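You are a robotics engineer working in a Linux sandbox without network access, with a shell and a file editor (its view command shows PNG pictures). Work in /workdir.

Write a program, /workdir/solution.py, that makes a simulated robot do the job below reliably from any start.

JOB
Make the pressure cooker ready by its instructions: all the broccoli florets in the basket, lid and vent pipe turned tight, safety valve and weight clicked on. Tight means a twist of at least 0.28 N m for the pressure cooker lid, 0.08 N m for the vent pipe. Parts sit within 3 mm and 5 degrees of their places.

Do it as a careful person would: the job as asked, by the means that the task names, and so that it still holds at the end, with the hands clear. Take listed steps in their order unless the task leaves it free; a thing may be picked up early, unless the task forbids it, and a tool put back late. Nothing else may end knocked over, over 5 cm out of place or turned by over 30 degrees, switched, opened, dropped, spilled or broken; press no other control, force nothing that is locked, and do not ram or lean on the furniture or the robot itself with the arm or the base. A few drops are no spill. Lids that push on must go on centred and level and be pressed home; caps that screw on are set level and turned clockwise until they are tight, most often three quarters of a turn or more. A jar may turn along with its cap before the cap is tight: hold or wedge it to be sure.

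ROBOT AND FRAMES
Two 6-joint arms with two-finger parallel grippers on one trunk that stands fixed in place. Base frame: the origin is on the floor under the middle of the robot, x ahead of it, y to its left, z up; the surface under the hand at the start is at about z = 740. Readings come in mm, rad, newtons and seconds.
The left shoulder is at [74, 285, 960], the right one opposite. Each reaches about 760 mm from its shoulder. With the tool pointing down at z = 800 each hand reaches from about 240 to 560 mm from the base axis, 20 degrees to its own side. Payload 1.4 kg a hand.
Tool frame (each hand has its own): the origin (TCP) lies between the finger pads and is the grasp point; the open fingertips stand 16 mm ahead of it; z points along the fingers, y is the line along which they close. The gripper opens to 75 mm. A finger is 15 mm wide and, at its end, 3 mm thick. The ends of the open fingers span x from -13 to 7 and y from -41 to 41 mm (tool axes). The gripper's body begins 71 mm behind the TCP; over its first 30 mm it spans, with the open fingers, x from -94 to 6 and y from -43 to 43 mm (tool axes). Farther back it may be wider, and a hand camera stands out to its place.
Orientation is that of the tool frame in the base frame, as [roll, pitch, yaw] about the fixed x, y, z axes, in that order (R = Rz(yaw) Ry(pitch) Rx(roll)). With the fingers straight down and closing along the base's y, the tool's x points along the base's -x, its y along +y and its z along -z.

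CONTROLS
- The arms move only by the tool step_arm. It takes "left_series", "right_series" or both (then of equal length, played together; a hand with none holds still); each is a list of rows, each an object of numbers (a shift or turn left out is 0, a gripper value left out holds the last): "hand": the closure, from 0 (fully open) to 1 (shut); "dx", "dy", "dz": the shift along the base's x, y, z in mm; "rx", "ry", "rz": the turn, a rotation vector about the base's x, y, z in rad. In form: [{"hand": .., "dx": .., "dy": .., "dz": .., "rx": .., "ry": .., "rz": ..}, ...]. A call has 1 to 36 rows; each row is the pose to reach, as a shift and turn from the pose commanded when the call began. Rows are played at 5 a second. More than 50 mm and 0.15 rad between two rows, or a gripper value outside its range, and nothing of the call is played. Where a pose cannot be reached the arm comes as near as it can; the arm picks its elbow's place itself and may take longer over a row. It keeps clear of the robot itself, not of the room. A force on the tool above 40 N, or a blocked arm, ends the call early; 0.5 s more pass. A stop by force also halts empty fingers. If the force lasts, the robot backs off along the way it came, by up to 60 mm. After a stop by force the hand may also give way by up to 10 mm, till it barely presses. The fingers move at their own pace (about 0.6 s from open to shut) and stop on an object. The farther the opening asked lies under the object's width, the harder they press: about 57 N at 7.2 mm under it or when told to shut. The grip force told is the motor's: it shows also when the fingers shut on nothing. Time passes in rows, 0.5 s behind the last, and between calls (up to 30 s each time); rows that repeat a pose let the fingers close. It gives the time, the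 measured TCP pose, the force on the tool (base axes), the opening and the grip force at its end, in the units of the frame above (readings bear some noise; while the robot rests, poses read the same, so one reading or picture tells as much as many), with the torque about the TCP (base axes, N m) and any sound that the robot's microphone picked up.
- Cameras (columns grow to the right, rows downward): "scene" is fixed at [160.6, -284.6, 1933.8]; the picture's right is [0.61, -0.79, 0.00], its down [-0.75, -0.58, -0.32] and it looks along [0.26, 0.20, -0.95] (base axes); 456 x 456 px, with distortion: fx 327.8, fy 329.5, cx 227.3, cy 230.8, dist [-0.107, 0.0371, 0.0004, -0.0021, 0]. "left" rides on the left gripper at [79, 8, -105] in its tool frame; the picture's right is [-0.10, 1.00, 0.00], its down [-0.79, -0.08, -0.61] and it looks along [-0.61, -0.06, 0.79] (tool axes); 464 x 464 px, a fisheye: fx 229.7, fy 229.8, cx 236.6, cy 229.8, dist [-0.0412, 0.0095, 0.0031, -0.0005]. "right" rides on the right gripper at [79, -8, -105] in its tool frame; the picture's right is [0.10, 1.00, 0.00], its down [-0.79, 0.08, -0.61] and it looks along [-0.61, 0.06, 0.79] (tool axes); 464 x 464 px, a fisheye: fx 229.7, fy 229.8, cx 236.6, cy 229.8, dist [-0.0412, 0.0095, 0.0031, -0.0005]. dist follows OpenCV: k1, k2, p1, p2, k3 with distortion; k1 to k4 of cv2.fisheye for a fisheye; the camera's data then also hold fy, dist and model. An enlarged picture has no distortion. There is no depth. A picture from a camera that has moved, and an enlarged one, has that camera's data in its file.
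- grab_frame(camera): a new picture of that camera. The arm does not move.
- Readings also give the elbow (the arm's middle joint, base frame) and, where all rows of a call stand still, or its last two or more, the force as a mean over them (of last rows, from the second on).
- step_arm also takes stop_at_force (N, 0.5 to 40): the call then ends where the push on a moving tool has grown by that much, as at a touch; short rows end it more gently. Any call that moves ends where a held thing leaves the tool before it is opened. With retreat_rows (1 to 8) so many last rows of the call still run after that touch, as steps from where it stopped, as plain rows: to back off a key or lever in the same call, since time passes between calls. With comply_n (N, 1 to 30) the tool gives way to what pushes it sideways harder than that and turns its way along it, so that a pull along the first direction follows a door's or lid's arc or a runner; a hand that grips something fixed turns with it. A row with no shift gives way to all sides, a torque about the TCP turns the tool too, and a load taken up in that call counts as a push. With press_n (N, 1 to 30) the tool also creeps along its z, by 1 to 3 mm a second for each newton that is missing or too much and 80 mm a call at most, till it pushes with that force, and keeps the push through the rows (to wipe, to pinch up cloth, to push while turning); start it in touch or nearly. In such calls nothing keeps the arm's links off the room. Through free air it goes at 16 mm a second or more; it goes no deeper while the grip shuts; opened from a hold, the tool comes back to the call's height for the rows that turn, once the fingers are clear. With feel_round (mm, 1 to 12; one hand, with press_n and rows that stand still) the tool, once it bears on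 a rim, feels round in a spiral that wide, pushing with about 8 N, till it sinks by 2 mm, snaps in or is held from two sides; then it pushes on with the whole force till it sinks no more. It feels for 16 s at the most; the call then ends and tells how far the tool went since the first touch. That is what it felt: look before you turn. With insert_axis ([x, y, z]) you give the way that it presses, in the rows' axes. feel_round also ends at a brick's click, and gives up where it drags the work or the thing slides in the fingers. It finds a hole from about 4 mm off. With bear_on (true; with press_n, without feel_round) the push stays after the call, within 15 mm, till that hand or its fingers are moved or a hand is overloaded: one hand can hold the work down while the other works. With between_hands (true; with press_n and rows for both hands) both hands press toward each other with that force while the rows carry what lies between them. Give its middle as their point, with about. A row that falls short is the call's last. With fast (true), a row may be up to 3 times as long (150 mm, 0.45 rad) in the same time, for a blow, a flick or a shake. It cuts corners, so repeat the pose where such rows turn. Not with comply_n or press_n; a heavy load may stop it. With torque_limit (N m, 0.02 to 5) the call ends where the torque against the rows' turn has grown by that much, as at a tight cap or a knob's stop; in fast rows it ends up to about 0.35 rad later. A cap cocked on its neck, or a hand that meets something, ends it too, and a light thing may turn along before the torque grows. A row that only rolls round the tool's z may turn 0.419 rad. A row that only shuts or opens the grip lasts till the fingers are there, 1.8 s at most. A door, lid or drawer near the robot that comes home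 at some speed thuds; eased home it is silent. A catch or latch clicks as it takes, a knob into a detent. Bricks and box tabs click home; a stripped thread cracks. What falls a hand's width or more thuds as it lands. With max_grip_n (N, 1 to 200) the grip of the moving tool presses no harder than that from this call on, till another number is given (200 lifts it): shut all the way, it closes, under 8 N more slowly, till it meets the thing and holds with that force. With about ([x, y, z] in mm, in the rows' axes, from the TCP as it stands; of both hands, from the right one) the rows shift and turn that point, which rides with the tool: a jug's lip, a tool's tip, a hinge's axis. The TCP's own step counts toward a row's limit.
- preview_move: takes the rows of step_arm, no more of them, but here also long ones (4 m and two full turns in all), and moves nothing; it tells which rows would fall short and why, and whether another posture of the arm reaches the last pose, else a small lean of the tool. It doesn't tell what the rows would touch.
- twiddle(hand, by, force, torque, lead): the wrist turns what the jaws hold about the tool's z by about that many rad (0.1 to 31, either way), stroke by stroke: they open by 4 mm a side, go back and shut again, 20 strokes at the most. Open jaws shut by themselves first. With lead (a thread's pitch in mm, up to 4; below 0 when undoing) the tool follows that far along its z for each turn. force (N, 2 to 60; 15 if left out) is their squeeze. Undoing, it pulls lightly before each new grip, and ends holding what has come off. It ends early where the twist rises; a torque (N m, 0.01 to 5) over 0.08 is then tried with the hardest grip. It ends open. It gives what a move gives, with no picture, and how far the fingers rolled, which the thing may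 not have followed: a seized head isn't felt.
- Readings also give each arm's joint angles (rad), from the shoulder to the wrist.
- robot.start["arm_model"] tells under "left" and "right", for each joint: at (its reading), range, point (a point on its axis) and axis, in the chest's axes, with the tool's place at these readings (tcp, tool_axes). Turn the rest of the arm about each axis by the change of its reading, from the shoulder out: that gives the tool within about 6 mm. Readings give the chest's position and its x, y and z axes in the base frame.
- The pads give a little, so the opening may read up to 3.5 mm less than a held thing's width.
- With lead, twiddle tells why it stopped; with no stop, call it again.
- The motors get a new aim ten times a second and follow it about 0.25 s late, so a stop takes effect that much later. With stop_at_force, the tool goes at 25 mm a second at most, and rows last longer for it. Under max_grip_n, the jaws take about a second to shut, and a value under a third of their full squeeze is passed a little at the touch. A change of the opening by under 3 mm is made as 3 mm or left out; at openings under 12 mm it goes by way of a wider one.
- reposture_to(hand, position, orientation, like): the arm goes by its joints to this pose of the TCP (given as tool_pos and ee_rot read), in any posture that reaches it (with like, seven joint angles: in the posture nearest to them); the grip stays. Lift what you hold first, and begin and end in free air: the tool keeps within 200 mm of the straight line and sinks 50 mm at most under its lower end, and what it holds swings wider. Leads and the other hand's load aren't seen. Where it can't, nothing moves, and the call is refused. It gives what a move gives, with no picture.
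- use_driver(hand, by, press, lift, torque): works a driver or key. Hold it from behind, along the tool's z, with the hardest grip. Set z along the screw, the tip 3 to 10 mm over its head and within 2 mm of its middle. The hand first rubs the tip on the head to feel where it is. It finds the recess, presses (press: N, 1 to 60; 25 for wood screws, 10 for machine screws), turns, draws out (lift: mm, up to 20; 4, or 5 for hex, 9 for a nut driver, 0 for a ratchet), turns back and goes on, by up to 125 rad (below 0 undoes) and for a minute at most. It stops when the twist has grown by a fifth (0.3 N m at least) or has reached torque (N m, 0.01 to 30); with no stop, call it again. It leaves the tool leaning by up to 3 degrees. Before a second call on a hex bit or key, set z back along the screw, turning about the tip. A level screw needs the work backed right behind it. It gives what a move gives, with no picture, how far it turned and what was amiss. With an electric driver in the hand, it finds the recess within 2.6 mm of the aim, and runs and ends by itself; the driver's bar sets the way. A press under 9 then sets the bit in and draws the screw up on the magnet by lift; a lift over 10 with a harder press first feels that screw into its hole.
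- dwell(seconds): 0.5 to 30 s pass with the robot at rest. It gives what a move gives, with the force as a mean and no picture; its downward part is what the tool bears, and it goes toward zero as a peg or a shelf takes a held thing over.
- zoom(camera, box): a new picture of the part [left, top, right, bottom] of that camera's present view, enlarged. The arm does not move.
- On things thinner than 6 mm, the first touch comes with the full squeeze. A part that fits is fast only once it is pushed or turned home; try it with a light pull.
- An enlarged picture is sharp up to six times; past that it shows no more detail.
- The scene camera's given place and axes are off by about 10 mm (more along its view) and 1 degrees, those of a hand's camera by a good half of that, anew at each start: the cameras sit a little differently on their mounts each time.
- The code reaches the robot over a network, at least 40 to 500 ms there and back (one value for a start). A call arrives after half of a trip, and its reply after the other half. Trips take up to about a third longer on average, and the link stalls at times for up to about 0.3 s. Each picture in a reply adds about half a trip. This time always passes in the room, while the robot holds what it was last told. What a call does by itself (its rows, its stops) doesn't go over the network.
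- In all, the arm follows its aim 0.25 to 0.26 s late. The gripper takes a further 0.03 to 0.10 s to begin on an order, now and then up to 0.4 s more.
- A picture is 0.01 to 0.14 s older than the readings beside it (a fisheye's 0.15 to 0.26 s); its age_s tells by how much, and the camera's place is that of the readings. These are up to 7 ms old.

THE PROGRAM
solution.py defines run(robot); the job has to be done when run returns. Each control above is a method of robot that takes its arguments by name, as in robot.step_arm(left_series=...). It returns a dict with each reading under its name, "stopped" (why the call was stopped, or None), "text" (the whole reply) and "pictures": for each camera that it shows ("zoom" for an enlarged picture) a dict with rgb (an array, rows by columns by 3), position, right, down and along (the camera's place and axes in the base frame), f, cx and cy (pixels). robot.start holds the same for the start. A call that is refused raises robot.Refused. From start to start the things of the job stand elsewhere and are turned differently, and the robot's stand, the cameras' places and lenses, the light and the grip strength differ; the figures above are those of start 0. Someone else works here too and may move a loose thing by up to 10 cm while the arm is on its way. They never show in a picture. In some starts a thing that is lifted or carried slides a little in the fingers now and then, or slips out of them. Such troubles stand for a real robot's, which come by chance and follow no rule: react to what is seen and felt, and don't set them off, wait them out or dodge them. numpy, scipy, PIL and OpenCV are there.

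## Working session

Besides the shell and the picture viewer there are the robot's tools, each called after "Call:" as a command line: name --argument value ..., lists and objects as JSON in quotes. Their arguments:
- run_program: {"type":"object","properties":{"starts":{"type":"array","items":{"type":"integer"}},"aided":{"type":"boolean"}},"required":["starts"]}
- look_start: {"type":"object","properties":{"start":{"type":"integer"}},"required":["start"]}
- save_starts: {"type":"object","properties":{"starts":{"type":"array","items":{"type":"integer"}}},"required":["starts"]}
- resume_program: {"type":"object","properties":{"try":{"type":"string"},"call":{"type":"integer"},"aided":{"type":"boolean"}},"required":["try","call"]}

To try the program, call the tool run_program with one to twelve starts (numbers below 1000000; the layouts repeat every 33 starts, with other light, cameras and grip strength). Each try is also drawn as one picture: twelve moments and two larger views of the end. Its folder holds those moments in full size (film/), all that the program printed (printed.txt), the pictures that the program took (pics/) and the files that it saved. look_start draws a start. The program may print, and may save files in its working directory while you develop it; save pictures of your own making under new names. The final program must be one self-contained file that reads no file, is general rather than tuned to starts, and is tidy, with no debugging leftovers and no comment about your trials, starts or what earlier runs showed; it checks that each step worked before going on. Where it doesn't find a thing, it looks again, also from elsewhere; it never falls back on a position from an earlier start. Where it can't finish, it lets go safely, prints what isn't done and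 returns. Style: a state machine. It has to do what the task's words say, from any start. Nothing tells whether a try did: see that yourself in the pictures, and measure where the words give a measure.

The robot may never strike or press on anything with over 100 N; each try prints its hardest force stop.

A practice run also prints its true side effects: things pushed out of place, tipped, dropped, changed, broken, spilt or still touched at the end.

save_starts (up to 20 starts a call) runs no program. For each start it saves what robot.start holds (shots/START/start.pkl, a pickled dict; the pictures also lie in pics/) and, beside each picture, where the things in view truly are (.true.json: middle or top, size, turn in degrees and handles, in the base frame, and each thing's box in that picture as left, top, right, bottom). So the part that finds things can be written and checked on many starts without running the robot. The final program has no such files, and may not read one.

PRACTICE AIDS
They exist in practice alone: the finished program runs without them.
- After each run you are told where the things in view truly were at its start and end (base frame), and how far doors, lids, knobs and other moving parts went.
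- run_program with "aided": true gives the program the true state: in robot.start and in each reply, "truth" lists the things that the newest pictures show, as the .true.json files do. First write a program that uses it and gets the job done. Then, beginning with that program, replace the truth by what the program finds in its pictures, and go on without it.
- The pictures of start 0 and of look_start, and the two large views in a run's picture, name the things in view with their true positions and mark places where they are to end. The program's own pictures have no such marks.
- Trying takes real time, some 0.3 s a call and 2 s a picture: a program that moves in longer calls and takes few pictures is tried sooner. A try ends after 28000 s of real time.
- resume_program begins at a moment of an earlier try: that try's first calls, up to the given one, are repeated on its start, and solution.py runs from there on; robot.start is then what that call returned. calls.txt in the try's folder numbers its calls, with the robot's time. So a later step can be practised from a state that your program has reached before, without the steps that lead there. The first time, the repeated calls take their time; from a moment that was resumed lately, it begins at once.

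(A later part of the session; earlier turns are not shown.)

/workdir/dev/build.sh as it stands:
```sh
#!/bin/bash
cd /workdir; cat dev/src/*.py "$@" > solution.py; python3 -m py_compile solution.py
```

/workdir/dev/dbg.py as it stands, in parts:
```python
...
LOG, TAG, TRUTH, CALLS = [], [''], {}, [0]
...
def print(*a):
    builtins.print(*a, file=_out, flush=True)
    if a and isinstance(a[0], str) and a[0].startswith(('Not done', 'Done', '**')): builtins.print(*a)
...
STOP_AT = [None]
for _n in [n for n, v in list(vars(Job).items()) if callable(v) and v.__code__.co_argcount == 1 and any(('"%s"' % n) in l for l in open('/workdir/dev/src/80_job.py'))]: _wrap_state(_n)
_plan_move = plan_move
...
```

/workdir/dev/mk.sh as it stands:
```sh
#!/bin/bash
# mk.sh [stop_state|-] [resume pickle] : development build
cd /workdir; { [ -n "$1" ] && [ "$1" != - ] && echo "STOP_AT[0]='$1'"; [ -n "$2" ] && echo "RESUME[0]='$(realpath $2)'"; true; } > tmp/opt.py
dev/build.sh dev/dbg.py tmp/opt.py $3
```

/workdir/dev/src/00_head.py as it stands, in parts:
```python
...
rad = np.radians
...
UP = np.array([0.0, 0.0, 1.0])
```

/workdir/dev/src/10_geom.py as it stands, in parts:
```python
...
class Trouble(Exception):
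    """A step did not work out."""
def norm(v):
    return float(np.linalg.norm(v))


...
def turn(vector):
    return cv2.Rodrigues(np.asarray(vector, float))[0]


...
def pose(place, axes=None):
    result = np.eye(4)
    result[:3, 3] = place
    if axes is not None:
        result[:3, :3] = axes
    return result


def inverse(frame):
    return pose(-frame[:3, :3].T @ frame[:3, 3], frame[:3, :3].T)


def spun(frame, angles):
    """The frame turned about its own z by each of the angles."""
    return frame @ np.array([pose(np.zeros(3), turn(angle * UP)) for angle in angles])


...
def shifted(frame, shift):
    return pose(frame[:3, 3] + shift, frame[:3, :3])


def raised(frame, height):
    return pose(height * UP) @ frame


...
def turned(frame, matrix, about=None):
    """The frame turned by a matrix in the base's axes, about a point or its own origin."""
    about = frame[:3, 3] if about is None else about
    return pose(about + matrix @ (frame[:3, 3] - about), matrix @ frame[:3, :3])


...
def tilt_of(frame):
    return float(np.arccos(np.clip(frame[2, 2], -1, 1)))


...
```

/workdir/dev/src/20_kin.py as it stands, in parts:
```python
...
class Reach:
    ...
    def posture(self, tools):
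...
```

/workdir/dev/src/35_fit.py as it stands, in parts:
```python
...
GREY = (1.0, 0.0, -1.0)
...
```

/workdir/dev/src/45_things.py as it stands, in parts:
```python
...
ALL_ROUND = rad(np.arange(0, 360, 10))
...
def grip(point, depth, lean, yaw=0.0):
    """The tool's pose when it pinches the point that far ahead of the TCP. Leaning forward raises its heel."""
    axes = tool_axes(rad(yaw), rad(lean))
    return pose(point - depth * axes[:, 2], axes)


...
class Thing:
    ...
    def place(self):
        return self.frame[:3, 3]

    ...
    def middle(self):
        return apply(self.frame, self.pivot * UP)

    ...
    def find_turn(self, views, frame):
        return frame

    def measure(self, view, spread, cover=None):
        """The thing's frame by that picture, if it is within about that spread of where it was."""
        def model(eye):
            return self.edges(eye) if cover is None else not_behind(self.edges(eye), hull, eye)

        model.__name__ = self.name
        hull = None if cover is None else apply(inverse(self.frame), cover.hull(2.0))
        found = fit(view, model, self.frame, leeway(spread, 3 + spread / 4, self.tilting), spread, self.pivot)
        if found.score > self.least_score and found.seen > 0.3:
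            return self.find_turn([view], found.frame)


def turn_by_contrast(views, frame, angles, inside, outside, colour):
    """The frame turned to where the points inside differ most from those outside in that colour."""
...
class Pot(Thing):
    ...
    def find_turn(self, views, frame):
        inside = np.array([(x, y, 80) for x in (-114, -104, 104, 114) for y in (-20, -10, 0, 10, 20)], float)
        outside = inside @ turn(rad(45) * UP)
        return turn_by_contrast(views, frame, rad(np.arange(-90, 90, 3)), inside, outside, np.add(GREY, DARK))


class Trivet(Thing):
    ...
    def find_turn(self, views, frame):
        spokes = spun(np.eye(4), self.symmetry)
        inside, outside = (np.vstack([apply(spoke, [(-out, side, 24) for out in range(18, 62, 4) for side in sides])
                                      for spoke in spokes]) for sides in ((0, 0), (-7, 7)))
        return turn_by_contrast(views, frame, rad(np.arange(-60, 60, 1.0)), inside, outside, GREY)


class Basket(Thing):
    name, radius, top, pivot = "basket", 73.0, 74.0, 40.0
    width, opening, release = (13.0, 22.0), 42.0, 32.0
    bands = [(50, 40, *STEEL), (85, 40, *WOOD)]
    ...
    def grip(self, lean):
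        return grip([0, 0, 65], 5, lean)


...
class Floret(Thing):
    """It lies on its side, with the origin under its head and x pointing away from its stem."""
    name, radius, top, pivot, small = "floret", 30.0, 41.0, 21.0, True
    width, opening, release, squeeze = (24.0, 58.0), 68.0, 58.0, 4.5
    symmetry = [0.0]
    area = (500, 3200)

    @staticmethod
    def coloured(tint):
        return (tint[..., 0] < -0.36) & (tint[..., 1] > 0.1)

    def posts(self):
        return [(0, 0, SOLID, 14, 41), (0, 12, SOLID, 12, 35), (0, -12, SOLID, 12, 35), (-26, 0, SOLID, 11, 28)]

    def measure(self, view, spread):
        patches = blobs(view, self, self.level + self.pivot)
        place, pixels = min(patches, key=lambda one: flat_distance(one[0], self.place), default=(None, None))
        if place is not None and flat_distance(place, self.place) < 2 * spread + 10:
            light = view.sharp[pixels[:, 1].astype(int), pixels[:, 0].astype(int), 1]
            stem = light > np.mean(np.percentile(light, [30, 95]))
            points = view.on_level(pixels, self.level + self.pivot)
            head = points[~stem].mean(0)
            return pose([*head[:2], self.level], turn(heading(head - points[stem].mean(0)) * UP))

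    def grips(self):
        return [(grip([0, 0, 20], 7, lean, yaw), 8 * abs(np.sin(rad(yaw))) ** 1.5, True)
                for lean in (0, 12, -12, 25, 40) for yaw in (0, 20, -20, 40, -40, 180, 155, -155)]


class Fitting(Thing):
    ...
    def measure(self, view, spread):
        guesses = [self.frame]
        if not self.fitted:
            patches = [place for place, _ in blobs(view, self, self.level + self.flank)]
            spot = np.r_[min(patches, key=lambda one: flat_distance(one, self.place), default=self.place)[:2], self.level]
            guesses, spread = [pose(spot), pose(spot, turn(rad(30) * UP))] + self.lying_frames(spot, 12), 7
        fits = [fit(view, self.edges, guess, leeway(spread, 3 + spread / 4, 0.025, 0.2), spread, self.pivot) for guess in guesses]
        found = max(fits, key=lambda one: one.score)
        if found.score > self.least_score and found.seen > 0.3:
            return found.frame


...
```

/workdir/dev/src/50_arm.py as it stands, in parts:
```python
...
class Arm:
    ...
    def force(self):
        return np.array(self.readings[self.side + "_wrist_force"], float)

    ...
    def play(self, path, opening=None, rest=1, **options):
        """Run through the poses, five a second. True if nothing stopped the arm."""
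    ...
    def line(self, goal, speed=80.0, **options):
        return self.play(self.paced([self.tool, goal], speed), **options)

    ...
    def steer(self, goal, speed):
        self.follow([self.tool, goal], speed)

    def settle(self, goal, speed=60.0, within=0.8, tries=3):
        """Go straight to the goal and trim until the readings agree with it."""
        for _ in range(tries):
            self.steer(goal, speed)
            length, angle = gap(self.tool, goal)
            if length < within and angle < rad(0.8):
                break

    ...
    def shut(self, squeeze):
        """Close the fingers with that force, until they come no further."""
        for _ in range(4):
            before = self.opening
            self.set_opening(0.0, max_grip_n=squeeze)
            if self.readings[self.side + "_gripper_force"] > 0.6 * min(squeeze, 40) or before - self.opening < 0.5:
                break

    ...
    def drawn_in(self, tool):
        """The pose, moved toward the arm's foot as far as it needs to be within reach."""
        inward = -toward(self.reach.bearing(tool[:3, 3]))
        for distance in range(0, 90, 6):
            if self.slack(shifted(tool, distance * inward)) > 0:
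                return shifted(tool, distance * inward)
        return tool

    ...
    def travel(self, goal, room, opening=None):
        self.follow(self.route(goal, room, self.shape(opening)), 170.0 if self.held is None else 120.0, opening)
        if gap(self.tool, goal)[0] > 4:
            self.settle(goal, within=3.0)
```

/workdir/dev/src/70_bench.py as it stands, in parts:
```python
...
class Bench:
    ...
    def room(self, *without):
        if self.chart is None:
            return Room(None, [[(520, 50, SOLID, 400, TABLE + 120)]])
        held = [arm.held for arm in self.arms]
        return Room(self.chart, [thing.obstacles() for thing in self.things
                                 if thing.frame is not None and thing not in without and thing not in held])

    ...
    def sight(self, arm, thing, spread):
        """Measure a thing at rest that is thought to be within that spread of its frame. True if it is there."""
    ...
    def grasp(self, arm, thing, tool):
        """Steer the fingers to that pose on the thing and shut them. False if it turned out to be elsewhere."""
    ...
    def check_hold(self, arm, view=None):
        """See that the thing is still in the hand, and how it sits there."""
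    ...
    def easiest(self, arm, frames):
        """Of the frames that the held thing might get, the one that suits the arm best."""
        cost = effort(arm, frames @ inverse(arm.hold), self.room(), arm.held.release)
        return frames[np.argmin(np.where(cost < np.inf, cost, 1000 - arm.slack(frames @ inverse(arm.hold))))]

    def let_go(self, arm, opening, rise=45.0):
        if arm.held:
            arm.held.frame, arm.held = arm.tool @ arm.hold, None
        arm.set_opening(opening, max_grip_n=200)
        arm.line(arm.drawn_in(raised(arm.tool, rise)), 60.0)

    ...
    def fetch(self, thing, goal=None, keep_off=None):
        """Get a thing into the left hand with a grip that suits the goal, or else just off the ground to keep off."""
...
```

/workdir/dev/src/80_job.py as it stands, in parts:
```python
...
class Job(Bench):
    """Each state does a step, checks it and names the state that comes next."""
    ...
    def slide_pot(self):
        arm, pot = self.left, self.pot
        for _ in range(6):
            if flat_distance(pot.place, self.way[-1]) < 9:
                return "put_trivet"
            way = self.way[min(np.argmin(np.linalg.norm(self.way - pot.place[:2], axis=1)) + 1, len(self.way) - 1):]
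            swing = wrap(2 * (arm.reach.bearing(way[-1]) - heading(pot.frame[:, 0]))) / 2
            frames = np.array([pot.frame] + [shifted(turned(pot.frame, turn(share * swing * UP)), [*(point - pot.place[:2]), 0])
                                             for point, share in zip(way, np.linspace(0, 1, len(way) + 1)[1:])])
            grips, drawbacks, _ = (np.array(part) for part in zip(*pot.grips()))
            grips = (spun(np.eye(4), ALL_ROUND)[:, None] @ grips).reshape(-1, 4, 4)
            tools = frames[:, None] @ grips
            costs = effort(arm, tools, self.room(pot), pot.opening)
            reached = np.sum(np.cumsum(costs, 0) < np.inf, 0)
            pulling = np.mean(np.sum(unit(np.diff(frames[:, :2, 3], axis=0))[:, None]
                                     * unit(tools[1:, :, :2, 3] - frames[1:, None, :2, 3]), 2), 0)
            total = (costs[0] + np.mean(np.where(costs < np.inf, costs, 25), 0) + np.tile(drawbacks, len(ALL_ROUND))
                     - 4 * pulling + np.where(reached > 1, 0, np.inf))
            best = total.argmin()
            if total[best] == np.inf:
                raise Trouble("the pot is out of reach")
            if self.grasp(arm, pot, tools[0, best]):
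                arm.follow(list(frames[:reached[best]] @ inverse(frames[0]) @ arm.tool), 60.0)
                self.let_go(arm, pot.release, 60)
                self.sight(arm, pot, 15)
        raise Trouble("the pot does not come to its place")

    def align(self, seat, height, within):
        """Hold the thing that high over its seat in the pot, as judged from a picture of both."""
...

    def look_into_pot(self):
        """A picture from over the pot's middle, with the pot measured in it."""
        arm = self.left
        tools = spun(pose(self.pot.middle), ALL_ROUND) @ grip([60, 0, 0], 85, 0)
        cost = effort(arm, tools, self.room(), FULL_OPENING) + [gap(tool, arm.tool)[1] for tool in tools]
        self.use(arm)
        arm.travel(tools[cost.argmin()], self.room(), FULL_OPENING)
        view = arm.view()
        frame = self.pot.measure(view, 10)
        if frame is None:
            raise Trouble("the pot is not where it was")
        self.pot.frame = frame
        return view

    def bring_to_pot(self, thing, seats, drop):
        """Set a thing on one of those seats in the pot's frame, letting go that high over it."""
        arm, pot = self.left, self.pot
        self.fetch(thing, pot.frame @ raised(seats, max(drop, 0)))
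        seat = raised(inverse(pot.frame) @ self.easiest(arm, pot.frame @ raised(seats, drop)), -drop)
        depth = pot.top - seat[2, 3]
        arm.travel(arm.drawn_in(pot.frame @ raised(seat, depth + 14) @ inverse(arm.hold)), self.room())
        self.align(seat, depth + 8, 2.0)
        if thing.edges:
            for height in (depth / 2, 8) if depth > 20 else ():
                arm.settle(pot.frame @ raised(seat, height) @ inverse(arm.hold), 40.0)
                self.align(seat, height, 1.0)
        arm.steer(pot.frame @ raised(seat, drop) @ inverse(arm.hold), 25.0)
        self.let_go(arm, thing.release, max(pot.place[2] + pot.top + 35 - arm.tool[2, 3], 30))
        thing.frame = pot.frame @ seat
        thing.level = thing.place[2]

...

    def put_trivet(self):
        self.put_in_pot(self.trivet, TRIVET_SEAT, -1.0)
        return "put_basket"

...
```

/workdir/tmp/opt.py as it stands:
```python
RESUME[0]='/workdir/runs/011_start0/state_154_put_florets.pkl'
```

```bash
cd /workdir && cat runs/012_start0/debug.txt | cut -c1-170; ls runs/012_start0
```

```text
== put_florets call 154 cpu 0
   #0 floret (array([262.7, -46.4, 740. ]), -115) ([265.0, -39.0, 759.0], -83.0, 49, array([-7.7, -1.1, 19. ]))
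   plan floret: left cost 3.1 lean 0 roll -51 spot None
   #1 floret (array([262.6, -47.6, 740. ]), -118) ([265.0, -39.0, 759.0], -83.0, 49, array([-8.7, -1.9, 19. ]))
   #2 floret (array([263.4, -47.3, 740. ]), -118) ([265.0, -39.0, 759.0], -83.0, 49, array([-8.1, -2.5, 19. ]))
   shut 43.5 force 7.5 moved [-0.7 -0.1  0.1] F [0.1 0.7 0.5]
   #3 pot s0.69 v0.75 at [407.3 228.1 740.6] tilt [-0.2  0.2] d [-0.6 -0.3 -0.9] true [407.0, 228.0, 797.0] y-12 t0 err [0.1 0.3 0.6]
   align 89.00000000000034 off [ 0.8  0.  10.6]
   #4 floret (array([340.8,  87. , 748. ]), -3) ([330.0, 85.0, 768.0], 0.0, 0, array([-10.7,  -2.6,  20. ]))
   plan floret: left cost 16.1 lean 0 roll -5 spot None
   #5 floret (array([341.3,  87.5, 748. ]), -5) ([330.0, 85.0, 768.0], 0.0, 0, array([-11. ,  -3.4,  20. ]))
   #6 floret (array([341.3,  85.9, 748. ]), -9) ([330.0, 85.0, 768.0], 0.0, 0, array([-11. ,  -2.6,  20. ]))
   shut 35.1 force 6.5 moved [ 0.6 -0.9 -0.7] F [0.3 0.4 0. ]
   #7 pot s0.62 v0.81 at [407.7 227.8 741.5] tilt [-0.   0.1] d [ 0.4 -0.3  0.9] true [407.0, 228.0, 797.0] y-12 t0 err [ 0.7 -0.1  1.5]
   align 89.00000000000034 off [ 22.4 -30.9   4.6]
   #8 pot s0.71 v0.81 at [407.1 227.6 740.9] tilt [-0.1  0.2] d [-0.6 -0.2 -0.6] true [407.0, 228.0, 797.0] y-12 t0 err [ 0.  -0.2  0.9]
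   align 89.00000000000034 off [23.2 30.1  1.1]
   #9 pot s0.62 v0.81 at [407.9 228.2 741.7] tilt [-0.2 -0.1] d [0.8 0.6 0.8] true [407.0, 228.0, 797.0] y-12 t0 err [0.8 0.1 1.7]
   align 89.00000000000034 off [ 23.2 -32.   -0.7]
   !! stopped left stopped in row 17 (left hand): the force on the tool passed its limit at 45 N (the readings are from after the stop); the commanded pose is now the mea
  Traceback (most recent call last):
  File "solution.py", line 1881, in run
    while state != 'stop': state = getattr(job, state)()
                                   ~~~~~~~~~~~~~~~~~~~^^
  File "solution.py", line 1859, in state
    return method(self)
  File "solution.py", line 1777, in put_florets
    self.bring_to_pot(floret, seats, 10.0)
    ~~~~~~~~~~~~~~~~~^^^^^^^^^^^^^^^^^^^^^
  File "solution.py", line 1755, in bring_to_pot
    arm.steer(pot.frame @ raised(seat, drop) @ inverse(arm.hold), 25.0)
    ~~~~~~~~~^^^^^^^^^^^^^^^^^^^^^^^^^^^^^^^^^^^^^^^^^^^^^^^^^^^^^^^^^^
  File "solution.py", line 986, in steer
    self.follow([self.tool, goal], speed)
    ~~~~~~~~~~~^^^^^^^^^^^^^^^^^^^^^^^^^^
  File "solution.py", line 983, in follow
    raise Trouble("the %s arm was stopped: %s" % (self.side, self.stopped))
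<run_path>.Trouble: the left arm was stopped: stopped in row 17 (left hand): the force on the tool passed its limit at 45 N (the readings are from after the stop); the co

** e 983, in follow
    raise Trouble("the %s arm was stopped: %s" % (self.side, self.stopped))
<run_path>.Trouble: the left arm was stopped: stopped in row 17 (left hand): the force on the tool passed its limit at 45 N (the readings are from after the stop); the co

calls.txt
debug.txt
film
film.png
log.pkl
pics
printed.txt
solution.py
state_154_put_florets.pkl
```

```bash
cd /workdir/dev && python3 - <<'E'
def sub(f,a,b,cnt=1):
    s=open(f).read(); assert a in s,(f,a); open(f,'w').write(s.replace(a,b,cnt))
f='src/45_things.py'
sub(f,"            return self.find_turn([view], found.frame)\n","            return found.frame\n")
sub(f,'''        return turn_by_contrast(views, frame, rad(np.arange(-60, 60, 1.0)), inside, outside, GREY)
''','''        return turn_by_contrast(views, frame, rad(np.arange(-60, 60, 1.0)), inside, outside, GREY)

    def measure(self, view, spread):
        frame = super().measure(view, spread)
        return frame if frame is None else self.find_turn([view], frame)
''')
sub(f,"68.0, 58.0, 4.5","68.0, 58.0, 4.0")
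f='src/80_job.py'
s=open(f).read()
s=s.replace('''                self.let_go(arm, pot.release, 60)
                self.sight(arm, pot, 15)
''','''                self.let_go(arm, pot.release, 60)
                view = self.look_into_pot(15)
                pot.frame = pot.find_turn([view], pot.frame)
''')
s=s.replace("def look_into_pot(self):","def look_into_pot(self, spread=8):").replace("frame = self.pot.measure(view, 10)","frame = self.pot.measure(view, spread)")
i=s.index('        self.align(seat, depth + 8, 2.0)'); j=s.index('    def put_trivet')
s=s[:i]+'''        self.align(seat, depth + 8, 1.2)
        if depth > 20:
            arm.settle(pot.frame @ raised(seat, depth / 2) @ inverse(arm.hold), 40.0)
        return self.leave_in_pot(thing, pot.frame @ raised(seat, drop) @ inverse(arm.hold))

    def leave_in_pot(self, thing, tool):
        arm = self.left
        arm.line(tool, 25.0, stop_at_force=14)
        tool = arm.tool
        self.let_go(arm, thing.release, max(self.pot.place[2] + self.pot.top + 35 - tool[2, 3], 30))
        thing.level = thing.place[2]
        return tool

    def put_in_pot(self, thing, height, drop):
        """Seat a round thing in the pot, and shift it until it is seen to be in the middle."""
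        arm = self.left
        tool = self.bring_to_pot(thing, spun(pose(height * UP), ALL_ROUND), drop)
        for _ in range(4):
            frame = thing.measure(self.look_into_pot(), 5)
            if frame is None:
                raise Trouble("the %s is not in the pot" % thing.name)
            thing.frame, local = frame, inverse(self.pot.frame) @ frame
            print("   seated", thing.name, local[:3, 3], np.degrees(tilt_of(local)))
            if norm(local[:2, 3]) < 1.9 and tilt_of(local) < rad(4) or thing is self.ring:
                return
            arm.travel(arm.drawn_in(raised(tool, self.pot.place[2] + self.pot.top + 35 - tool[2, 3])), self.room(), thing.release)
            arm.settle(raised(tool, 1), 50.0)
            arm.shut(thing.squeeze)
            tool = shifted(arm.tool, -self.pot.frame[:3, :2] @ local[:2, 3])
            arm.steer(raised(arm.tool, 4), 20.0)
            arm.settle(raised(tool, 4), 20.0, 0.4)
            tool = self.leave_in_pot(thing, raised(tool, -1))

'''+s[j:]
open(f,'w').write(s)
E
./mk.sh - runs/011_start0/state_087_put_trivet.pkl
```

```text
(no output)
```

Call:
resume_program --try "010_start0" --call 87 --aided true

```text
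start 0: the program ran to its end; ended at 512 s after 218 calls; force stops 0; side effects: none; picture: runs/013_start0/film.png
truly, at the start (base frame, mm): pressure cooker pot middle [632.0, 84.0, 797.0], turned -95.0 degrees; steamer trivet middle [430.0, 215.0, 752.0], turned -81.0 degrees; steamer basket middle [385.0, -190.0, 777.0], turned -90.0 degrees; broccoli floret middle [330.0, 85.0, 768.0], turned -90.0 degrees; broccoli floret middle [265.0, -39.0, 759.0], turned -173.0 degrees; broccoli floret middle [359.0, -73.0, 768.0], turned -64.0 degrees; sealing ring middle [502.0, -374.0, 759.0], turned -96.0 degrees; pressure cooker lid middle [571.0, 404.0, 769.0], turned -68.0 degrees; safety valve middle [292.0, 248.0, 750.0], turned 51.0 degrees; vent pipe middle [304.0, -307.0, 748.0], turned -84.0 degrees; pressure weight middle [401.0, -542.0, 756.0], turned -161.0 degrees; cream prep board middle [335.0, 10.0, 744.0], turned -90.0 degrees; long drying board middle [502.0, -374.0, 747.0], turned -96.0 degrees; valve holder middle [360.0, 360.0, 744.0], turned -90.0 degrees
truly, at the end (base frame, mm): pressure cooker pot middle [406.0, 228.0, 797.0], turned -12.0 degrees; steamer basket middle [407.0, 227.0, 808.0], turned -39.0 degrees; broccoli floret middle [420.0, 186.0, 794.0], turned 23.0 degrees; broccoli floret middle [366.0, 230.0, 793.0], turned -65.0 degrees; broccoli floret middle [430.0, 264.0, 793.0], turned 143.0 degrees; sealing ring middle [407.0, 227.0, 854.0], turned -119.0 degrees; pressure cooker lid middle [571.0, 404.0, 769.0], turned -68.0 degrees; safety valve middle [416.0, 436.0, 750.0], turned 82.0 degrees; vent pipe middle [304.0, -307.0, 748.0], turned -84.0 degrees; pressure weight middle [401.0, -542.0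, 756.0], turned -161.0 degrees; valve holder middle [360.0, 360.0, 744.0], turned -90.0 degrees; cream prep board middle [335.0, 10.0, 744.0], turned -90.0 degrees; long drying board middle [502.0, -374.0, 747.0], turned -97.0 degrees
```

```bash
cd /workdir && cat runs/013_start0/debug.txt | cut -c1-150 | sed 's/array//g'; ls runs/013_start0
```

```text
== put_trivet call 87 cpu 0
   plan trivet: left cost 1.4 lean 10 roll 0 spot None
   #0 trivet s0.73 v0.85 at [355.8 546.8 740.9] tilt [ 0.1 -0. ] d [0.8 0.8 0.9] true [353.0, 544.0, 752.0] y-20 t0 err [2.9 2.8 1.4]
   #1 trivet s0.64 v0.79 at [356.1 546.4 741.4] tilt [ 0.5 -0. ] d [ 0.3 -0.1  0.9] true [353.0, 544.0, 752.0] y-20 t0 err [3.2 2.4 1.9]
   shut 3.5 force 57.1 moved [0.6 0.4 0.6] F [-0.1 -0.2 -0.1]
   #2 trivet s0.62 v0.66 at [356.  545.1 768.9] tilt [0.6 0.4] d [1.3 0.5 0.9] true [352.0, 543.0, 780.0] y-19 t0 err [4.1 2.1 1.4]
   #3 trivet s0.58 v0.65 at [406.1 230.7 870.6] tilt [0.1 0.3] d [-0.   0.7  0.5] true [403.0, 232.0, 882.0] y-72 t0 err [ 3.1 -1.3  1.1]
   #3 pot s0.63 v0.82 at [407.8 226.3 740.3] tilt [0.2 0.2] d [ 4.  -1.6 -0.4] true [407.0, 228.0, 797.0] y-12 t0 err [ 1.  -1.6  0.3]
   align 116.99999999999989 off [-3.   3.5  8.3]
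   #4 trivet s0.59 v0.65 at [407.9 226.5 861.9] tilt [0.6 0. ] d [-0.1  0.1  0. ] true [405.0, 227.0, 874.0] y-72 t0 err [ 3.1 -0.4  0.4]
   #4 pot s0.62 v0.82 at [407.8 226.4 740. ] tilt [0.1 0.1] d [-0.   0.1 -0.3] true [407.0, 228.0, 797.0] y-12 t0 err [ 0.9 -1.6  0. ]
   align 116.99999999999989 off [-0.1 -0.  -0.1]
   #5 pot s0.73 v1.00 at [408.4 227.4 741.4] tilt [-0.2  0.1] d [0.6 1.  1.4] true [407.0, 228.0, 797.0] y-12 t0 err [ 1.2 -0.5  1.4]
   #5 trivet s0.69 v1.00 at [405.9 226.5 743.7] tilt [ 0.3 -0.1] d [-1.2  0.8 -1.6] true [404.0, 226.0, 758.0] y-72 t0 err [ 2.   0.5 -1.8]
   seated trivet [2.2 1.3 2.3] 0.4589118399852458
   shut 3.5 force 56.8 moved [-0.   0.2 -0.1] F [-0.2 -0.5  0.8]
   #6 pot s0.73 v1.00 at [408.6 227.4 741.1] tilt [-0.4  0.2] d [ 0.2  0.  -0.3] true [407.0, 228.0, 797.0] y-12 t0 err [ 1.2 -0.4  1.1]
   #6 trivet s0.63 v1.00 at [408.8 226.4 742.7] tilt [ 0.4 -0.1] d [ 2.9 -0.1 -1. ] true [407.0, 226.0, 758.0] y-72 t0 err [ 1.9  0.4 -2.8]
   seated trivet [-0.5  1.   1.6] 0.826771853823044
== put_basket call 126 cpu 1
   plan basket: left cost 5.3 lean 30 roll -3 spot None
   #7 basket s0.67 v1.00 at [ 387.5 -194.7  740.9] tilt [0.1 1.1] d [ 3.4 -5.5  0.9] true [385.0, -190.0, 777.0] y-90 t0 err [ 2.6 -4.1  0.9]
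   #8 basket s0.63 v0.93 at [ 387.1 -192.4  741.1] tilt [0.2 0.9] d [0.3 0.7 1.4] true [385.0, -190.0, 777.0] y-90 t0 err [ 2.2 -1.8  1.1]
   shut 16.7 force 56.8 moved [-0.5  0.1  0.7] F [ 0.4 -1.2  1.5]
   #9 basket s0.65 v0.90 at [ 384.6 -189.   766.3] tilt [ 0.8 -0.1] d [-0.2 -0.1 -0.3] true [383.0, -187.0, 802.0] y-90 t1 err [ 2.1 -2.   1.3]
   #10 basket s0.54 v0.90 at [407.5 227.1 869.6] tilt [-1.2  0.6] d [ 0.9 -0.7 -1.1] true [402.0, 228.0, 907.0] y-39 t1 err [ 4.7 -0.5 -0.4]
   #10 pot s0.71 v1.00 at [410.2 227.7 740.8] tilt [-0.4  0.2] d [ 1.6  0.2 -0.3] true [407.0, 228.0, 797.0] y-12 t0 err [ 2.9 -0.2  0.8]
   align 92.0 off [-2.   0.8  6.9]
   #11 basket s0.53 v0.90 at [409.5 227.  862.5] tilt [-0.1  0.5] d [-0. -0. -0.] true [404.0, 227.0, 900.0] y-39 t0 err [ 5.4  0.3 -0.5]
   #11 pot s0.72 v1.00 at [410.6 227.9 740.8] tilt [-0.4  0.2] d [0.4 0.3 0. ] true [407.0, 228.0, 797.0] y-12 t0 err [3.3 0.1 0.8]
   align 92.0 off [-1.3 -0.6 -0.2]
   #12 basket s0.52 v0.90 at [409.9 228.3 862.6] tilt [-0.4  0.2] d [ 0. -0. -0.] true [405.0, 228.0, 900.0] y-40 t0 err [ 4.7  0.4 -0.4]
   #12 pot s0.72 v1.00 at [410.7 228.1 740.9] tilt [-0.4  0.2] d [0.  0.1 0.1] true [407.0, 228.0, 797.0] y-12 t0 err [3.2 0.2 0.9]
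   align 92.0 off [ 0.  -0.2 -0.3]
   #13 pot s0.73 v1.00 at [408.6 228.1 741.4] tilt [-0.6  0.2] d [-2.1  0.1  0.5] true [407.0, 228.0, 797.0] y-12 t0 err [1.  0.3 1.4]
   seated basket [ 0.2 -2.  32.1] 0.2899499471897959
   shut 16.7 force 56.8 moved [0.1 0.1 0.1] F [-0.1 -0.3  0. ]
   #14 pot s0.72 v1.00 at [408.8 228.4 741.4] tilt [-0.8  0.1] d [0.1 0.2 0. ] true [407.0, 228.0, 797.0] y-12 t0 err [1.  0.5 1.4]
   seated basket [-0.3 -0.2 32.7] 0.4665519485070818
== put_florets call 164 cpu 2
   #15 floret (([262.7, -46.8, 740. ]), -115) ([265.0, -39.0, 759.0], -83.0, 49, ([-8.1, -1.3, 19. ]))
   plan floret: left cost 3.4 lean 0 roll -51 spot None
   #16 floret (([262.6, -48.5, 740. ]), -117) ([265.0, -39.0, 759.0], -83.0, 49, ([-9.6, -2.3, 19. ]))
   #17 floret (([263. , -48.2, 740. ]), -118) ([265.0, -39.0, 759.0], -83.0, 49, ([-9.1, -2.5, 19. ]))
   shut 43.5 force 6.7 moved [-0.1 -0.5  0. ] F [-0.8  1.4  0.3]
   #18 pot s0.69 v0.75 at [407.7 228.1 740.4] tilt [-0.4  0.1] d [-1.1 -0.3 -1. ] true [407.0, 228.0, 797.0] y-12 t0 err [0.2 0.1 0.4]
   align 89.00000000000011 off [0.7 1.5 8.6]
   #19 pot s0.67 v0.74 at [405.6 228.3 739.9] tilt [ 0.6 -0.2] d [-2.   0.2 -0.5] true [407.0, 228.0, 797.0] y-12 t0 err [-0.8  0.1 -0.1]
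   align 89.00000000000011 off [-0.2  0.3 -0.4]
   #20 floret (([340.8,  86.7, 748. ]), -4) ([330.0, 85.0, 768.0], -1.0, 0, ([-10.6,  -2.4,  20. ]))
   plan floret: left cost 21.2 lean 12 roll -5 spot (([328., 555., 740.]), '')
   #21 floret (([338.7,  87.3, 748. ]), -3) ([330.0, 85.0, 768.0], -1.0, 0, ([-8.6, -2.7, 20. ]))
   #22 floret (([339.4,  86.7, 748. ]), -5) ([330.0, 85.0, 768.0], -1.0, 0, ([-9.2, -2.4, 20. ]))
   shut 34.8 force 5.2 moved [-0.  -0.   0.4] F [0.8 0.  0.9]
   plan floret: left cost 7.8 lean 0 roll 15 spot None
   #23 floret (([325.7, 554.4, 740. ]), 90) ([324.0, 543.0, 760.0], 78.0, 0, ([-11.4,   1.6,  20. ]))
   #24 floret (([327.7, 557.5, 740. ]), 82) ([324.0, 543.0, 760.0], 78.0, 0, ([-14.9,   1.6,  20. ]))
   shut 42.1 force 5.9 moved [-0.3 -0.6 -0.2] F [ 0.   0.  -0.2]
   #25 pot s0.66 v0.79 at [407.6 228.4 740.6] tilt [ 0.2 -0.5] d [2.  0.1 0.7] true [407.0, 228.0, 797.0] y-12 t0 err [ 0.8 -0.1  0.6]
   align 89.0 off [1.  2.  7.2]
   #26 pot s0.63 v0.76 at [407.3 226.6 740.7] tilt [0.4 0.1] d [-0.3 -1.8  0.1] true [407.0, 228.0, 797.0] y-12 t0 err [ 0.8 -1.3  0.7]
   align 89.0 off [ 0.7 -0.  -0.8]
   #27 floret (([368.9, -67.5, 748. ]), 16) ([359.0, -73.0, 768.0], 25.0, 0, ([-11.1,  -2.7,  20. ]))
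   plan floret: left cost 8.4 lean 0 roll 80 spot None
   #28 floret (([367.7, -68.4, 748. ]), 16) ([359.0, -73.0, 768.0], 25.0, 0, ([-9.6, -2.1, 20. ]))
   #29 floret (([369.5, -68.1, 748. ]), 17) ([359.0, -73.0, 768.0], 25.0, 0, ([-11.5,  -1.6,  20. ]))
   shut 43.5 force 5.0 moved [ 0.3 -0.2  0.8] F [-0.5 -0.4 -0.3]
   #30 pot s0.64 v0.76 at [406.1 230.9 740. ] tilt [0.6 0.1] d [-1.2  4.3 -0.8] true [407.0, 228.0, 797.0] y-12 t0 err [-0.2  2.9 -0. ]
   align 89.00000000000023 off [2.8 3.7 9.9]
   #31 pot s0.63 v0.74 at [407.6 230.7 740. ] tilt [ 0.4 -0.4] d [ 1.4 -0.2  0.1] true [407.0, 228.0, 797.0] y-12 t0 err [1.  2.3 0. ]
   align 89.00000000000023 off [-0.7 -1.2 -0.2]
   #32 pot s0.63 v0.72 at [407.3 229.9 739.8] tilt [ 0.3 -0.6] d [-0.3 -0.8 -0.3] true [407.0, 228.0, 797.0] y-12 t0 err [ 0.6  1.3 -0.2]
   align 89.00000000000023 off [-1.1  0.2 -0.1]
   #33 pot s0.74 v1.00 at [406.4 230.7 740.8] tilt [ 0.3 -0.7] d [-0.9  0.8  1.1] true [407.0, 228.0, 797.0] y-12 t0 err [-0.3  2.   0.8]
== put_ring call 261 cpu 5
   plan ring: right cost 18.6 lean 0 roll -0 spot (([508.,  24., 740.]), '')
   #34 ring s0.83 v0.90 at [ 501.8 -373.8  758.9] tilt [0.2 0.3] d [ 0.2 -1.8  3.9] true [502.0, -374.0, 759.0] y-96 t0 err [-0.2  0.2  4.4]
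   #35 ring s0.82 v0.86 at [ 502.2 -374.   757.3] tilt [0.1 0.4] d [ 0.3 -0.5 -0.1] true [502.0, -374.0, 759.0] y-96 t0 err [ 0.2 -0.   2.8]
   shut 7.3 force 29.2 moved [-0.1  0.4 -0.5] F [1.6 0.9 0.3]
   #36 ring s0.76 v0.76 at [ 505.7 -375.1  783. ] tilt [0. 0.] d [ 3.  -1.  -0.3] true [506.0, -376.0, 788.0] y-99 t0 err [-0.3  0.9 -0.5]
   #37 ring s0.84 v0.76 at [506.1  23.6 768. ] tilt [0.3 0.2] d [-0.5  0.   0.2] true [506.0, 21.0, 770.0] y-108 t1 err [0.1 2.7 2.5]
   plan ring: left cost 6.5 lean 0 roll 42 spot None
   #38 ring s0.81 v0.89 at [507.7  21.4 742.5] tilt [0.3 0.1] d [-0.3 -2.6  2.5] true [508.0, 21.0, 744.0] y-108 t0 err [-0.2  0.4  3. ]
   #39 ring s0.77 v0.84 at [507.8  21.3 742.8] tilt [0.4 0.3] d [-0.  -0.1  0.5] true [508.0, 21.0, 744.0] y-108 t0 err [-0.2  0.3  3.3]
   shut 6.2 force 51.0 moved [-0.6 -0.5 -1. ] F [0.7 0.1 0.6]
   #40 ring s0.80 v0.74 at [508.2  22.1 769.3] tilt [0.3 0.4] d [1.8 0.7 0.2] true [508.0, 21.0, 771.0] y-107 t0 err [0.2 1.2 2.8]
   #41 ring s0.72 v0.74 at [407.9 230.  872. ] tilt [ 0.4 -0.5] d [ 0.1  0.1 -0. ] true [407.0, 229.0, 875.0] y-119 t1 err [0.9 1.  1.5]
   #41 pot s0.49 v0.81 at [408.3 228.4 740.1] tilt [-0.4 -0.1] d [ 1.9 -2.3 -0.8] true [407.0, 228.0, 797.0] y-12 t0 err [0.9 0.3 0.1]
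   align 12.000000000000227 off [-0.3  2.  10. ]
   #42 ring s0.60 v0.74 at [407.8 227.9 861.9] tilt [-0.5  0. ] d [0.  0.  0.3] true [407.0, 227.0, 864.0] y-119 t1 err [0.8 0.9 2.4]
   #42 pot s0.56 v0.76 at [412.7 224.8 749.5] tilt [-1.3  1.2] d [ 4.3 -3.6  9.5] true [407.0, 228.0, 797.0] y-12 t0 err [ 4.4 -2.1  9.5]
   align 12.000000000000227 off [-2.5 -0.1 -9.5]
   #43 ring s0.73 v0.74 at [410.6 227.4 870.8] tilt [-1.6  0.6] d [-0.  -0.1 -0.1] true [409.0, 226.0, 872.0] y-119 t2 err [1.5 1.4 3.3]
   #43 pot s0.51 v0.82 at [409.9 226.9 740.7] tilt [-0.8  0.8] d [-2.8  2.1 -8.9] true [407.0, 228.0, 797.0] y-12 t0 err [ 2.1 -0.3  0.7]
   align 12.000000000000227 off [ 2.9 -0.3  8.1]
   #44 pot s0.56 v1.00 at [408.3 228.7 740.4] tilt [-0.5  0.5] d [-1.6  1.8 -0.2] true [406.0, 228.0, 797.0] y-12 t0 err [1.8 1.2 0.4]
   #44 ring s0.77 v1.00 at [408.4 227.5 853.1] tilt [-0.6 -0.3] d [ 0.5 -0.3 -1.2] true [407.0, 227.0, 854.0] y-119 t0 err [1.3 0.5 3.6]
   seated ring [ -1.5   2.  112.6] 0.8523501379331577
== put_lid call 305 cpu 6
calls.txt
debug.txt
film
film.png
log.pkl
pics
printed.txt
solution.py
state_087_put_trivet.pkl
state_126_put_basket.pkl
state_164_put_florets.pkl
state_261_put_ring.pkl
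state_305_put_lid.pkl
```

```bash
cd /workdir
cat > tmp/x.py <<'E'
def say(arm,tag):
    print('  ',tag,'z %.1f'%arm.tool[2,3],arm.tool[:2,3],'F',arm.force,'T',np.array(arm.readings['left_wrist_torque'])*1000,'roll %.0f'%np.degrees(arm.reach.posture(arm.tool)[5]),'open %.1f'%arm.opening)
def truth(arm,*names):
    arm.view(); print('   truth',[(t['name'].split()[-1],t['centre'],t['yaw'],t['tilt']) for t in LOG[-1]['truth'] if t['name'].split()[-1] in names])
def put_lid(self):
    arm,pot,lid=self.left,self.pot,self.lid
    seats=spun(pose(105*UP),ALL_ROUND)
    self.fetch(lid,pot.frame@seats)
    frame=self.easiest(arm,pot.frame@seats)
    arm.travel(raised(frame,35)@inverse(arm.hold),self.room())
    self.check_hold(arm); truth(arm,'lid','pot')
    arm.settle(raised(frame,20)@inverse(arm.hold),30); say(arm,'above'); truth(arm,'lid','pot')
    for h in range(16,-12,-2):
        arm.line(raised(arm.tool,-2),20); say(arm,'lidz %.1f'%((arm.tool@arm.hold)[2,3]-pot.place[2]))
        if arm.force[2]>12: break
    print(arm.text)
    truth(arm,'lid','pot')
    self.let_go(arm,lid.release); lid.level=lid.place[2]
    truth(arm,'lid','pot')
    tools=spun(lid.frame,ALL_ROUND)@lid.grip(0)
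    roll=arm.reach.posture(tools)[5]
    tool=tools[np.argmin(abs(roll-rad(95)))]
    print(self.grasp(arm,lid,tool)); say(arm,'gripped'); truth(arm,'lid','pot')
    start=arm.tool; c=lid.place
    for k in range(1,13):
        ok=arm.play([turned(start,turn(-rad(15*(k-1)+s)*UP),c) for s in (5,10,15)],torque_limit=0.4); say(arm,'turned %d'%(15*k))
        if k%2==0 or not ok: truth(arm,'lid','pot')
        if not ok: print(arm.text); break
    return 'stop'
Job.put_lid=put_lid
E
dev/mk.sh - runs/013_start0/state_305_put_lid.pkl tmp/x.py
```

```text
(no output)
```

Call:
resume_program --try "013_start0" --call 305 --aided true

```text
start 0: the program ran to its end; ended at 566 s after 58 calls; force stops 0; side effects: pc lid is still touched; picture: runs/014_start0/film.png
truly, at the start (base frame, mm): pressure cooker pot middle [632.0, 84.0, 797.0], turned -95.0 degrees; steamer trivet middle [430.0, 215.0, 752.0], turned -81.0 degrees; steamer basket middle [385.0, -190.0, 777.0], turned -90.0 degrees; broccoli floret middle [330.0, 85.0, 768.0], turned -90.0 degrees; broccoli floret middle [265.0, -39.0, 759.0], turned -173.0 degrees; broccoli floret middle [359.0, -73.0, 768.0], turned -64.0 degrees; sealing ring middle [502.0, -374.0, 759.0], turned -96.0 degrees; pressure cooker lid middle [571.0, 404.0, 769.0], turned -68.0 degrees; safety valve middle [292.0, 248.0, 750.0], turned 51.0 degrees; vent pipe middle [304.0, -307.0, 748.0], turned -84.0 degrees; pressure weight middle [401.0, -542.0, 756.0], turned -161.0 degrees; cream prep board middle [335.0, 10.0, 744.0], turned -90.0 degrees; long drying board middle [502.0, -374.0, 747.0], turned -96.0 degrees; valve holder middle [360.0, 360.0, 744.0], turned -90.0 degrees
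truly, at the end (base frame, mm): pressure cooker pot middle [400.0, 226.0, 798.0], turned -117.0 degrees; broccoli floret middle [359.0, -73.0, 768.0], turned -64.0 degrees; sealing ring middle [509.0, 21.0, 744.0], turned -108.0 degrees; pressure cooker lid middle [400.0, 226.0, 875.0], turned -20.0 degrees; safety valve middle [416.0, 436.0, 750.0], turned 82.0 degrees; vent pipe middle [304.0, -307.0, 748.0], turned -84.0 degrees; pressure weight middle [401.0, -542.0, 756.0], turned -161.0 degrees; valve holder middle [360.0, 360.0, 744.0], turned -90.0 degrees; cream prep board middle [335.0, 10.0, 744.0], turned -90.0 degrees; long drying board middle [502.0, -374.0, 747.0], turned -97.0 degrees
```

```bash
cd /workdir && cat runs/014_start0/debug.txt | cut -c1-190 | sed 's/array//g' | grep -v -E "^(right_|chest|left_joint|left_elbow)"
```

```text
   plan lid: left cost 2.7 lean 0 roll 104 spot None
   #0 lid s0.65 v0.93 at [572.8 408.1 739.6] tilt [-0.3 -0.5] d [ 3.2  3.8 -0.4] true [571.0, 404.0, 769.0] y-68 t0 err [ 1.6  3.8 -0.4]
   #1 lid s0.62 v0.90 at [572.8 408.2 739.9] tilt [-0.3  0.1] d [0.2 0.4 0.4] true [571.0, 404.0, 769.0] y-68 t0 err [ 1.7  4.3 -0.1]
   shut 42.7 force 56.5 moved [-0.9  0.2 -0.6] F [2.6 2.1 0.2]
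   #2 lid s0.63 v0.78 at [570.7 410.  765.6] tilt [ 0.6 -0.1] d [1.  0.2 1.7] true [568.0, 407.0, 792.0] y-68 t1 err [3.  3.  2.6]
   #3 lid s0.62 v0.77 at [410.7 230.6 882.1] tilt [-0.3  0.9] d [-0.1  0.9  0.2] true [409.0, 231.0, 909.0] y161 t1 err [1.5 0.1 2.1]
   truth [('pot', [406.0, 227.0, 797.0], -12.0, 0), ('lid', [409.0, 231.0, 909.0], 161.0, 1)]
   above z 912.9 [407.7 230.2] F [ 1.4 -0.3 -3.2] T [-20.  20.  30.] roll -1 open 42.7
   truth [('pot', [406.0, 227.0, 797.0], -12.0, 0), ('lid', [405.0, 229.0, 892.0], 160.0, 1)]
   lidz 121.8 z 910.3 [407.1 230. ] F [-1.4 -0.2 -4.5] T [-30.  40.  20.] roll -1 open 42.7
   lidz 120.7 z 909.2 [407.1 230.3] F [ 1.3 -0.3 -4. ] T [  0.  10. -20.] roll -1 open 42.7
   lidz 119.1 z 907.6 [407.4 230. ] F [ 0.1 -0.6 -4.1] T [10. 20. 10.] roll -1 open 42.7
   lidz 116.7 z 905.2 [407.6 230.5] F [-0.5  0.5 -3.4] T [10. 60. 80.] roll -1 open 42.7
   lidz 114.2 z 902.7 [407.6 230.9] F [ 0.9 -1.  -3.3] T [ 0. 20.  0.] roll -1 open 42.7
   lidz 112.1 z 900.6 [407.2 230.1] F [-0.7 -0.9 -2.5] T [-50.   0.  20.] roll -1 open 42.7
   lidz 110.6 z 899.1 [407.7 229.6] F [ 0.1  0.8 -3.7] T [-30.   0.  10.] roll -1 open 42.7
   lidz 109.4 z 897.9 [408.1 229.6] F [ 2.  -1.6  0.4] T [220. -90. -10.] roll -1 open 42.7
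   lidz 108.8 z 897.2 [408. 230.] F [ 2.3 -2.5  1.2] T [ 770. -120.  -50.] roll -1 open 42.7
   lidz 108.3 z 896.7 [408.2 229.9] F [ 1.8 -3.7  5.2] T [400. -70. -80.] roll -1 open 42.7
   lidz 107.9 z 896.3 [407.9 229.4] F [ 2.5 -1.3  8.3] T [180.  40. -10.] roll -1 open 42.7
   lidz 107.5 z 895.9 [407.8 229.6] F [ 4.  -1.8 11.5] T [130.  40. -40.] roll -1 open 42.7
   lidz 107.2 z 895.6 [408.2 229.8] F [ 3.1 -3.4 17. ] T [410. -80. -20.] roll -1 open 42.7
t: 533.1
left_tool_pos: [406.2, 229.3, 892.7]
left_ee_rot: [-3.1, 0.009, 2.91]
left_wrist_force: [3.1, -3.4, 17.0]
left_wrist_torque: [0.41, -0.08, -0.02]
left_opening: 42.7
left_gripper_force: 57.1
left joints allow a turn about the tool's z of: [2.094, -2.094]
   truth [('pot', [405.0, 228.0, 797.0], -12.0, 0), ('lid', [405.0, 228.0, 877.0], 160.0, 0)]
   truth [('pot', [405.0, 228.0, 797.0], -12.0, 0), ('lid', [405.0, 228.0, 877.0], 160.0, 0)]
   #8 lid s0.57 v0.93 at [407.9 229.3 847.4] tilt [-0.1 -0.5] d [-0.7  0.2 -0.2] true [405.0, 228.0, 877.0] y160 t0 err [ 2.8  1.  -0.6]
   #9 lid s0.57 v0.89 at [407.6 228.2 848.2] tilt [-0.1 -0.5] d [-0.3 -1.   0.7] true [405.0, 228.0, 877.0] y160 t0 err [ 2.5 -0.   0.2]
   shut 42.9 force 56.7 moved [-0.9 -0.3 -0.3] F [1.9 0.9 0.6]
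True
   gripped z 898.0 [407.2 227.8] F [1.9 0.9 0.6] T [-50. 100. -30.] roll 92 open 42.9
   truth [('pot', [405.0, 228.0, 797.0], -12.0, 0), ('lid', [405.0, 228.0, 877.0], 160.0, 0)]
   turned 15 z 897.6 [407.7 229.1] F [ 0.  -1.7 -1.1] T [180. 600.  30.] roll 78 open 42.9
   turned 30 z 897.2 [407.3 227.9] F [-3.7  1.2  0.8] T [ -80. -140.   40.] roll 62 open 42.9
   truth [('pot', [405.0, 228.0, 797.0], -12.0, 0), ('lid', [405.0, 228.0, 876.0], 129.0, 0)]
   turned 45 z 897.2 [407.5 227.8] F [-2.2  2.3  0.2] T [-560. -320.   60.] roll 49 open 42.9
   turned 60 z 897.1 [408.8 228. ] F [-6.6  2.2 -3.3] T [-320. -390.   20.] roll 36 open 42.9
   truth [('pot', [407.0, 228.0, 797.0], -13.0, 0), ('lid', [408.0, 228.0, 876.0], 100.0, 0)]
   turned 75 z 896.8 [410.7 227.6] F [-0.8  1.1 -3.5] T [-230.  -10.  140.] roll 23 open 42.9
   turned 90 z 897.0 [410.4 225.9] F [-1.9  1.  -5.1] T [-190.  -10.  150.] roll 8 open 42.9
   truth [('pot', [410.0, 225.0, 797.0], -29.0, 0), ('lid', [410.0, 225.0, 875.0], 70.0, 0)]
   turned 105 z 896.5 [410.1 224.7] F [-0.7 -0.1 -4.3] T [-170.   20.  180.] roll -5 open 42.9
   turned 120 z 897.2 [406.4 225.6] F [ 2.5 -1.4 -5.9] T [-210.   30.  140.] roll -18 open 42.9
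   truth [('pot', [406.0, 224.0, 797.0], -57.0, 0), ('lid', [406.0, 224.0, 875.0], 40.0, 0)]
   turned 135 z 897.4 [403.6 226.2] F [ 3.8 -1.3 -6.2] T [-320.  260.  150.] roll -32 open 42.9
   turned 150 z 897.3 [401.8 227.7] F [ 3.8 -1.4 -5.3] T [-350.  410.  150.] roll -45 open 42.9
   truth [('pot', [400.0, 226.0, 797.0], -86.0, 0), ('lid', [400.0, 226.0, 875.0], 10.0, 0)]
   turned 165 z 897.8 [404.2 230.5] F [ 2.7 -0.8 -8. ] T [-140.  370.  130.] roll -60 open 42.9
   turned 180 z 897.8 [403.3 228.3] F [ 2.2 -1.8 -5.4] T [-170.  540.  150.] roll -74 open 42.9
   truth [('pot', [400.0, 226.0, 798.0], -117.0, 0), ('lid', [400.0, 226.0, 875.0], -20.0, 0)]
```

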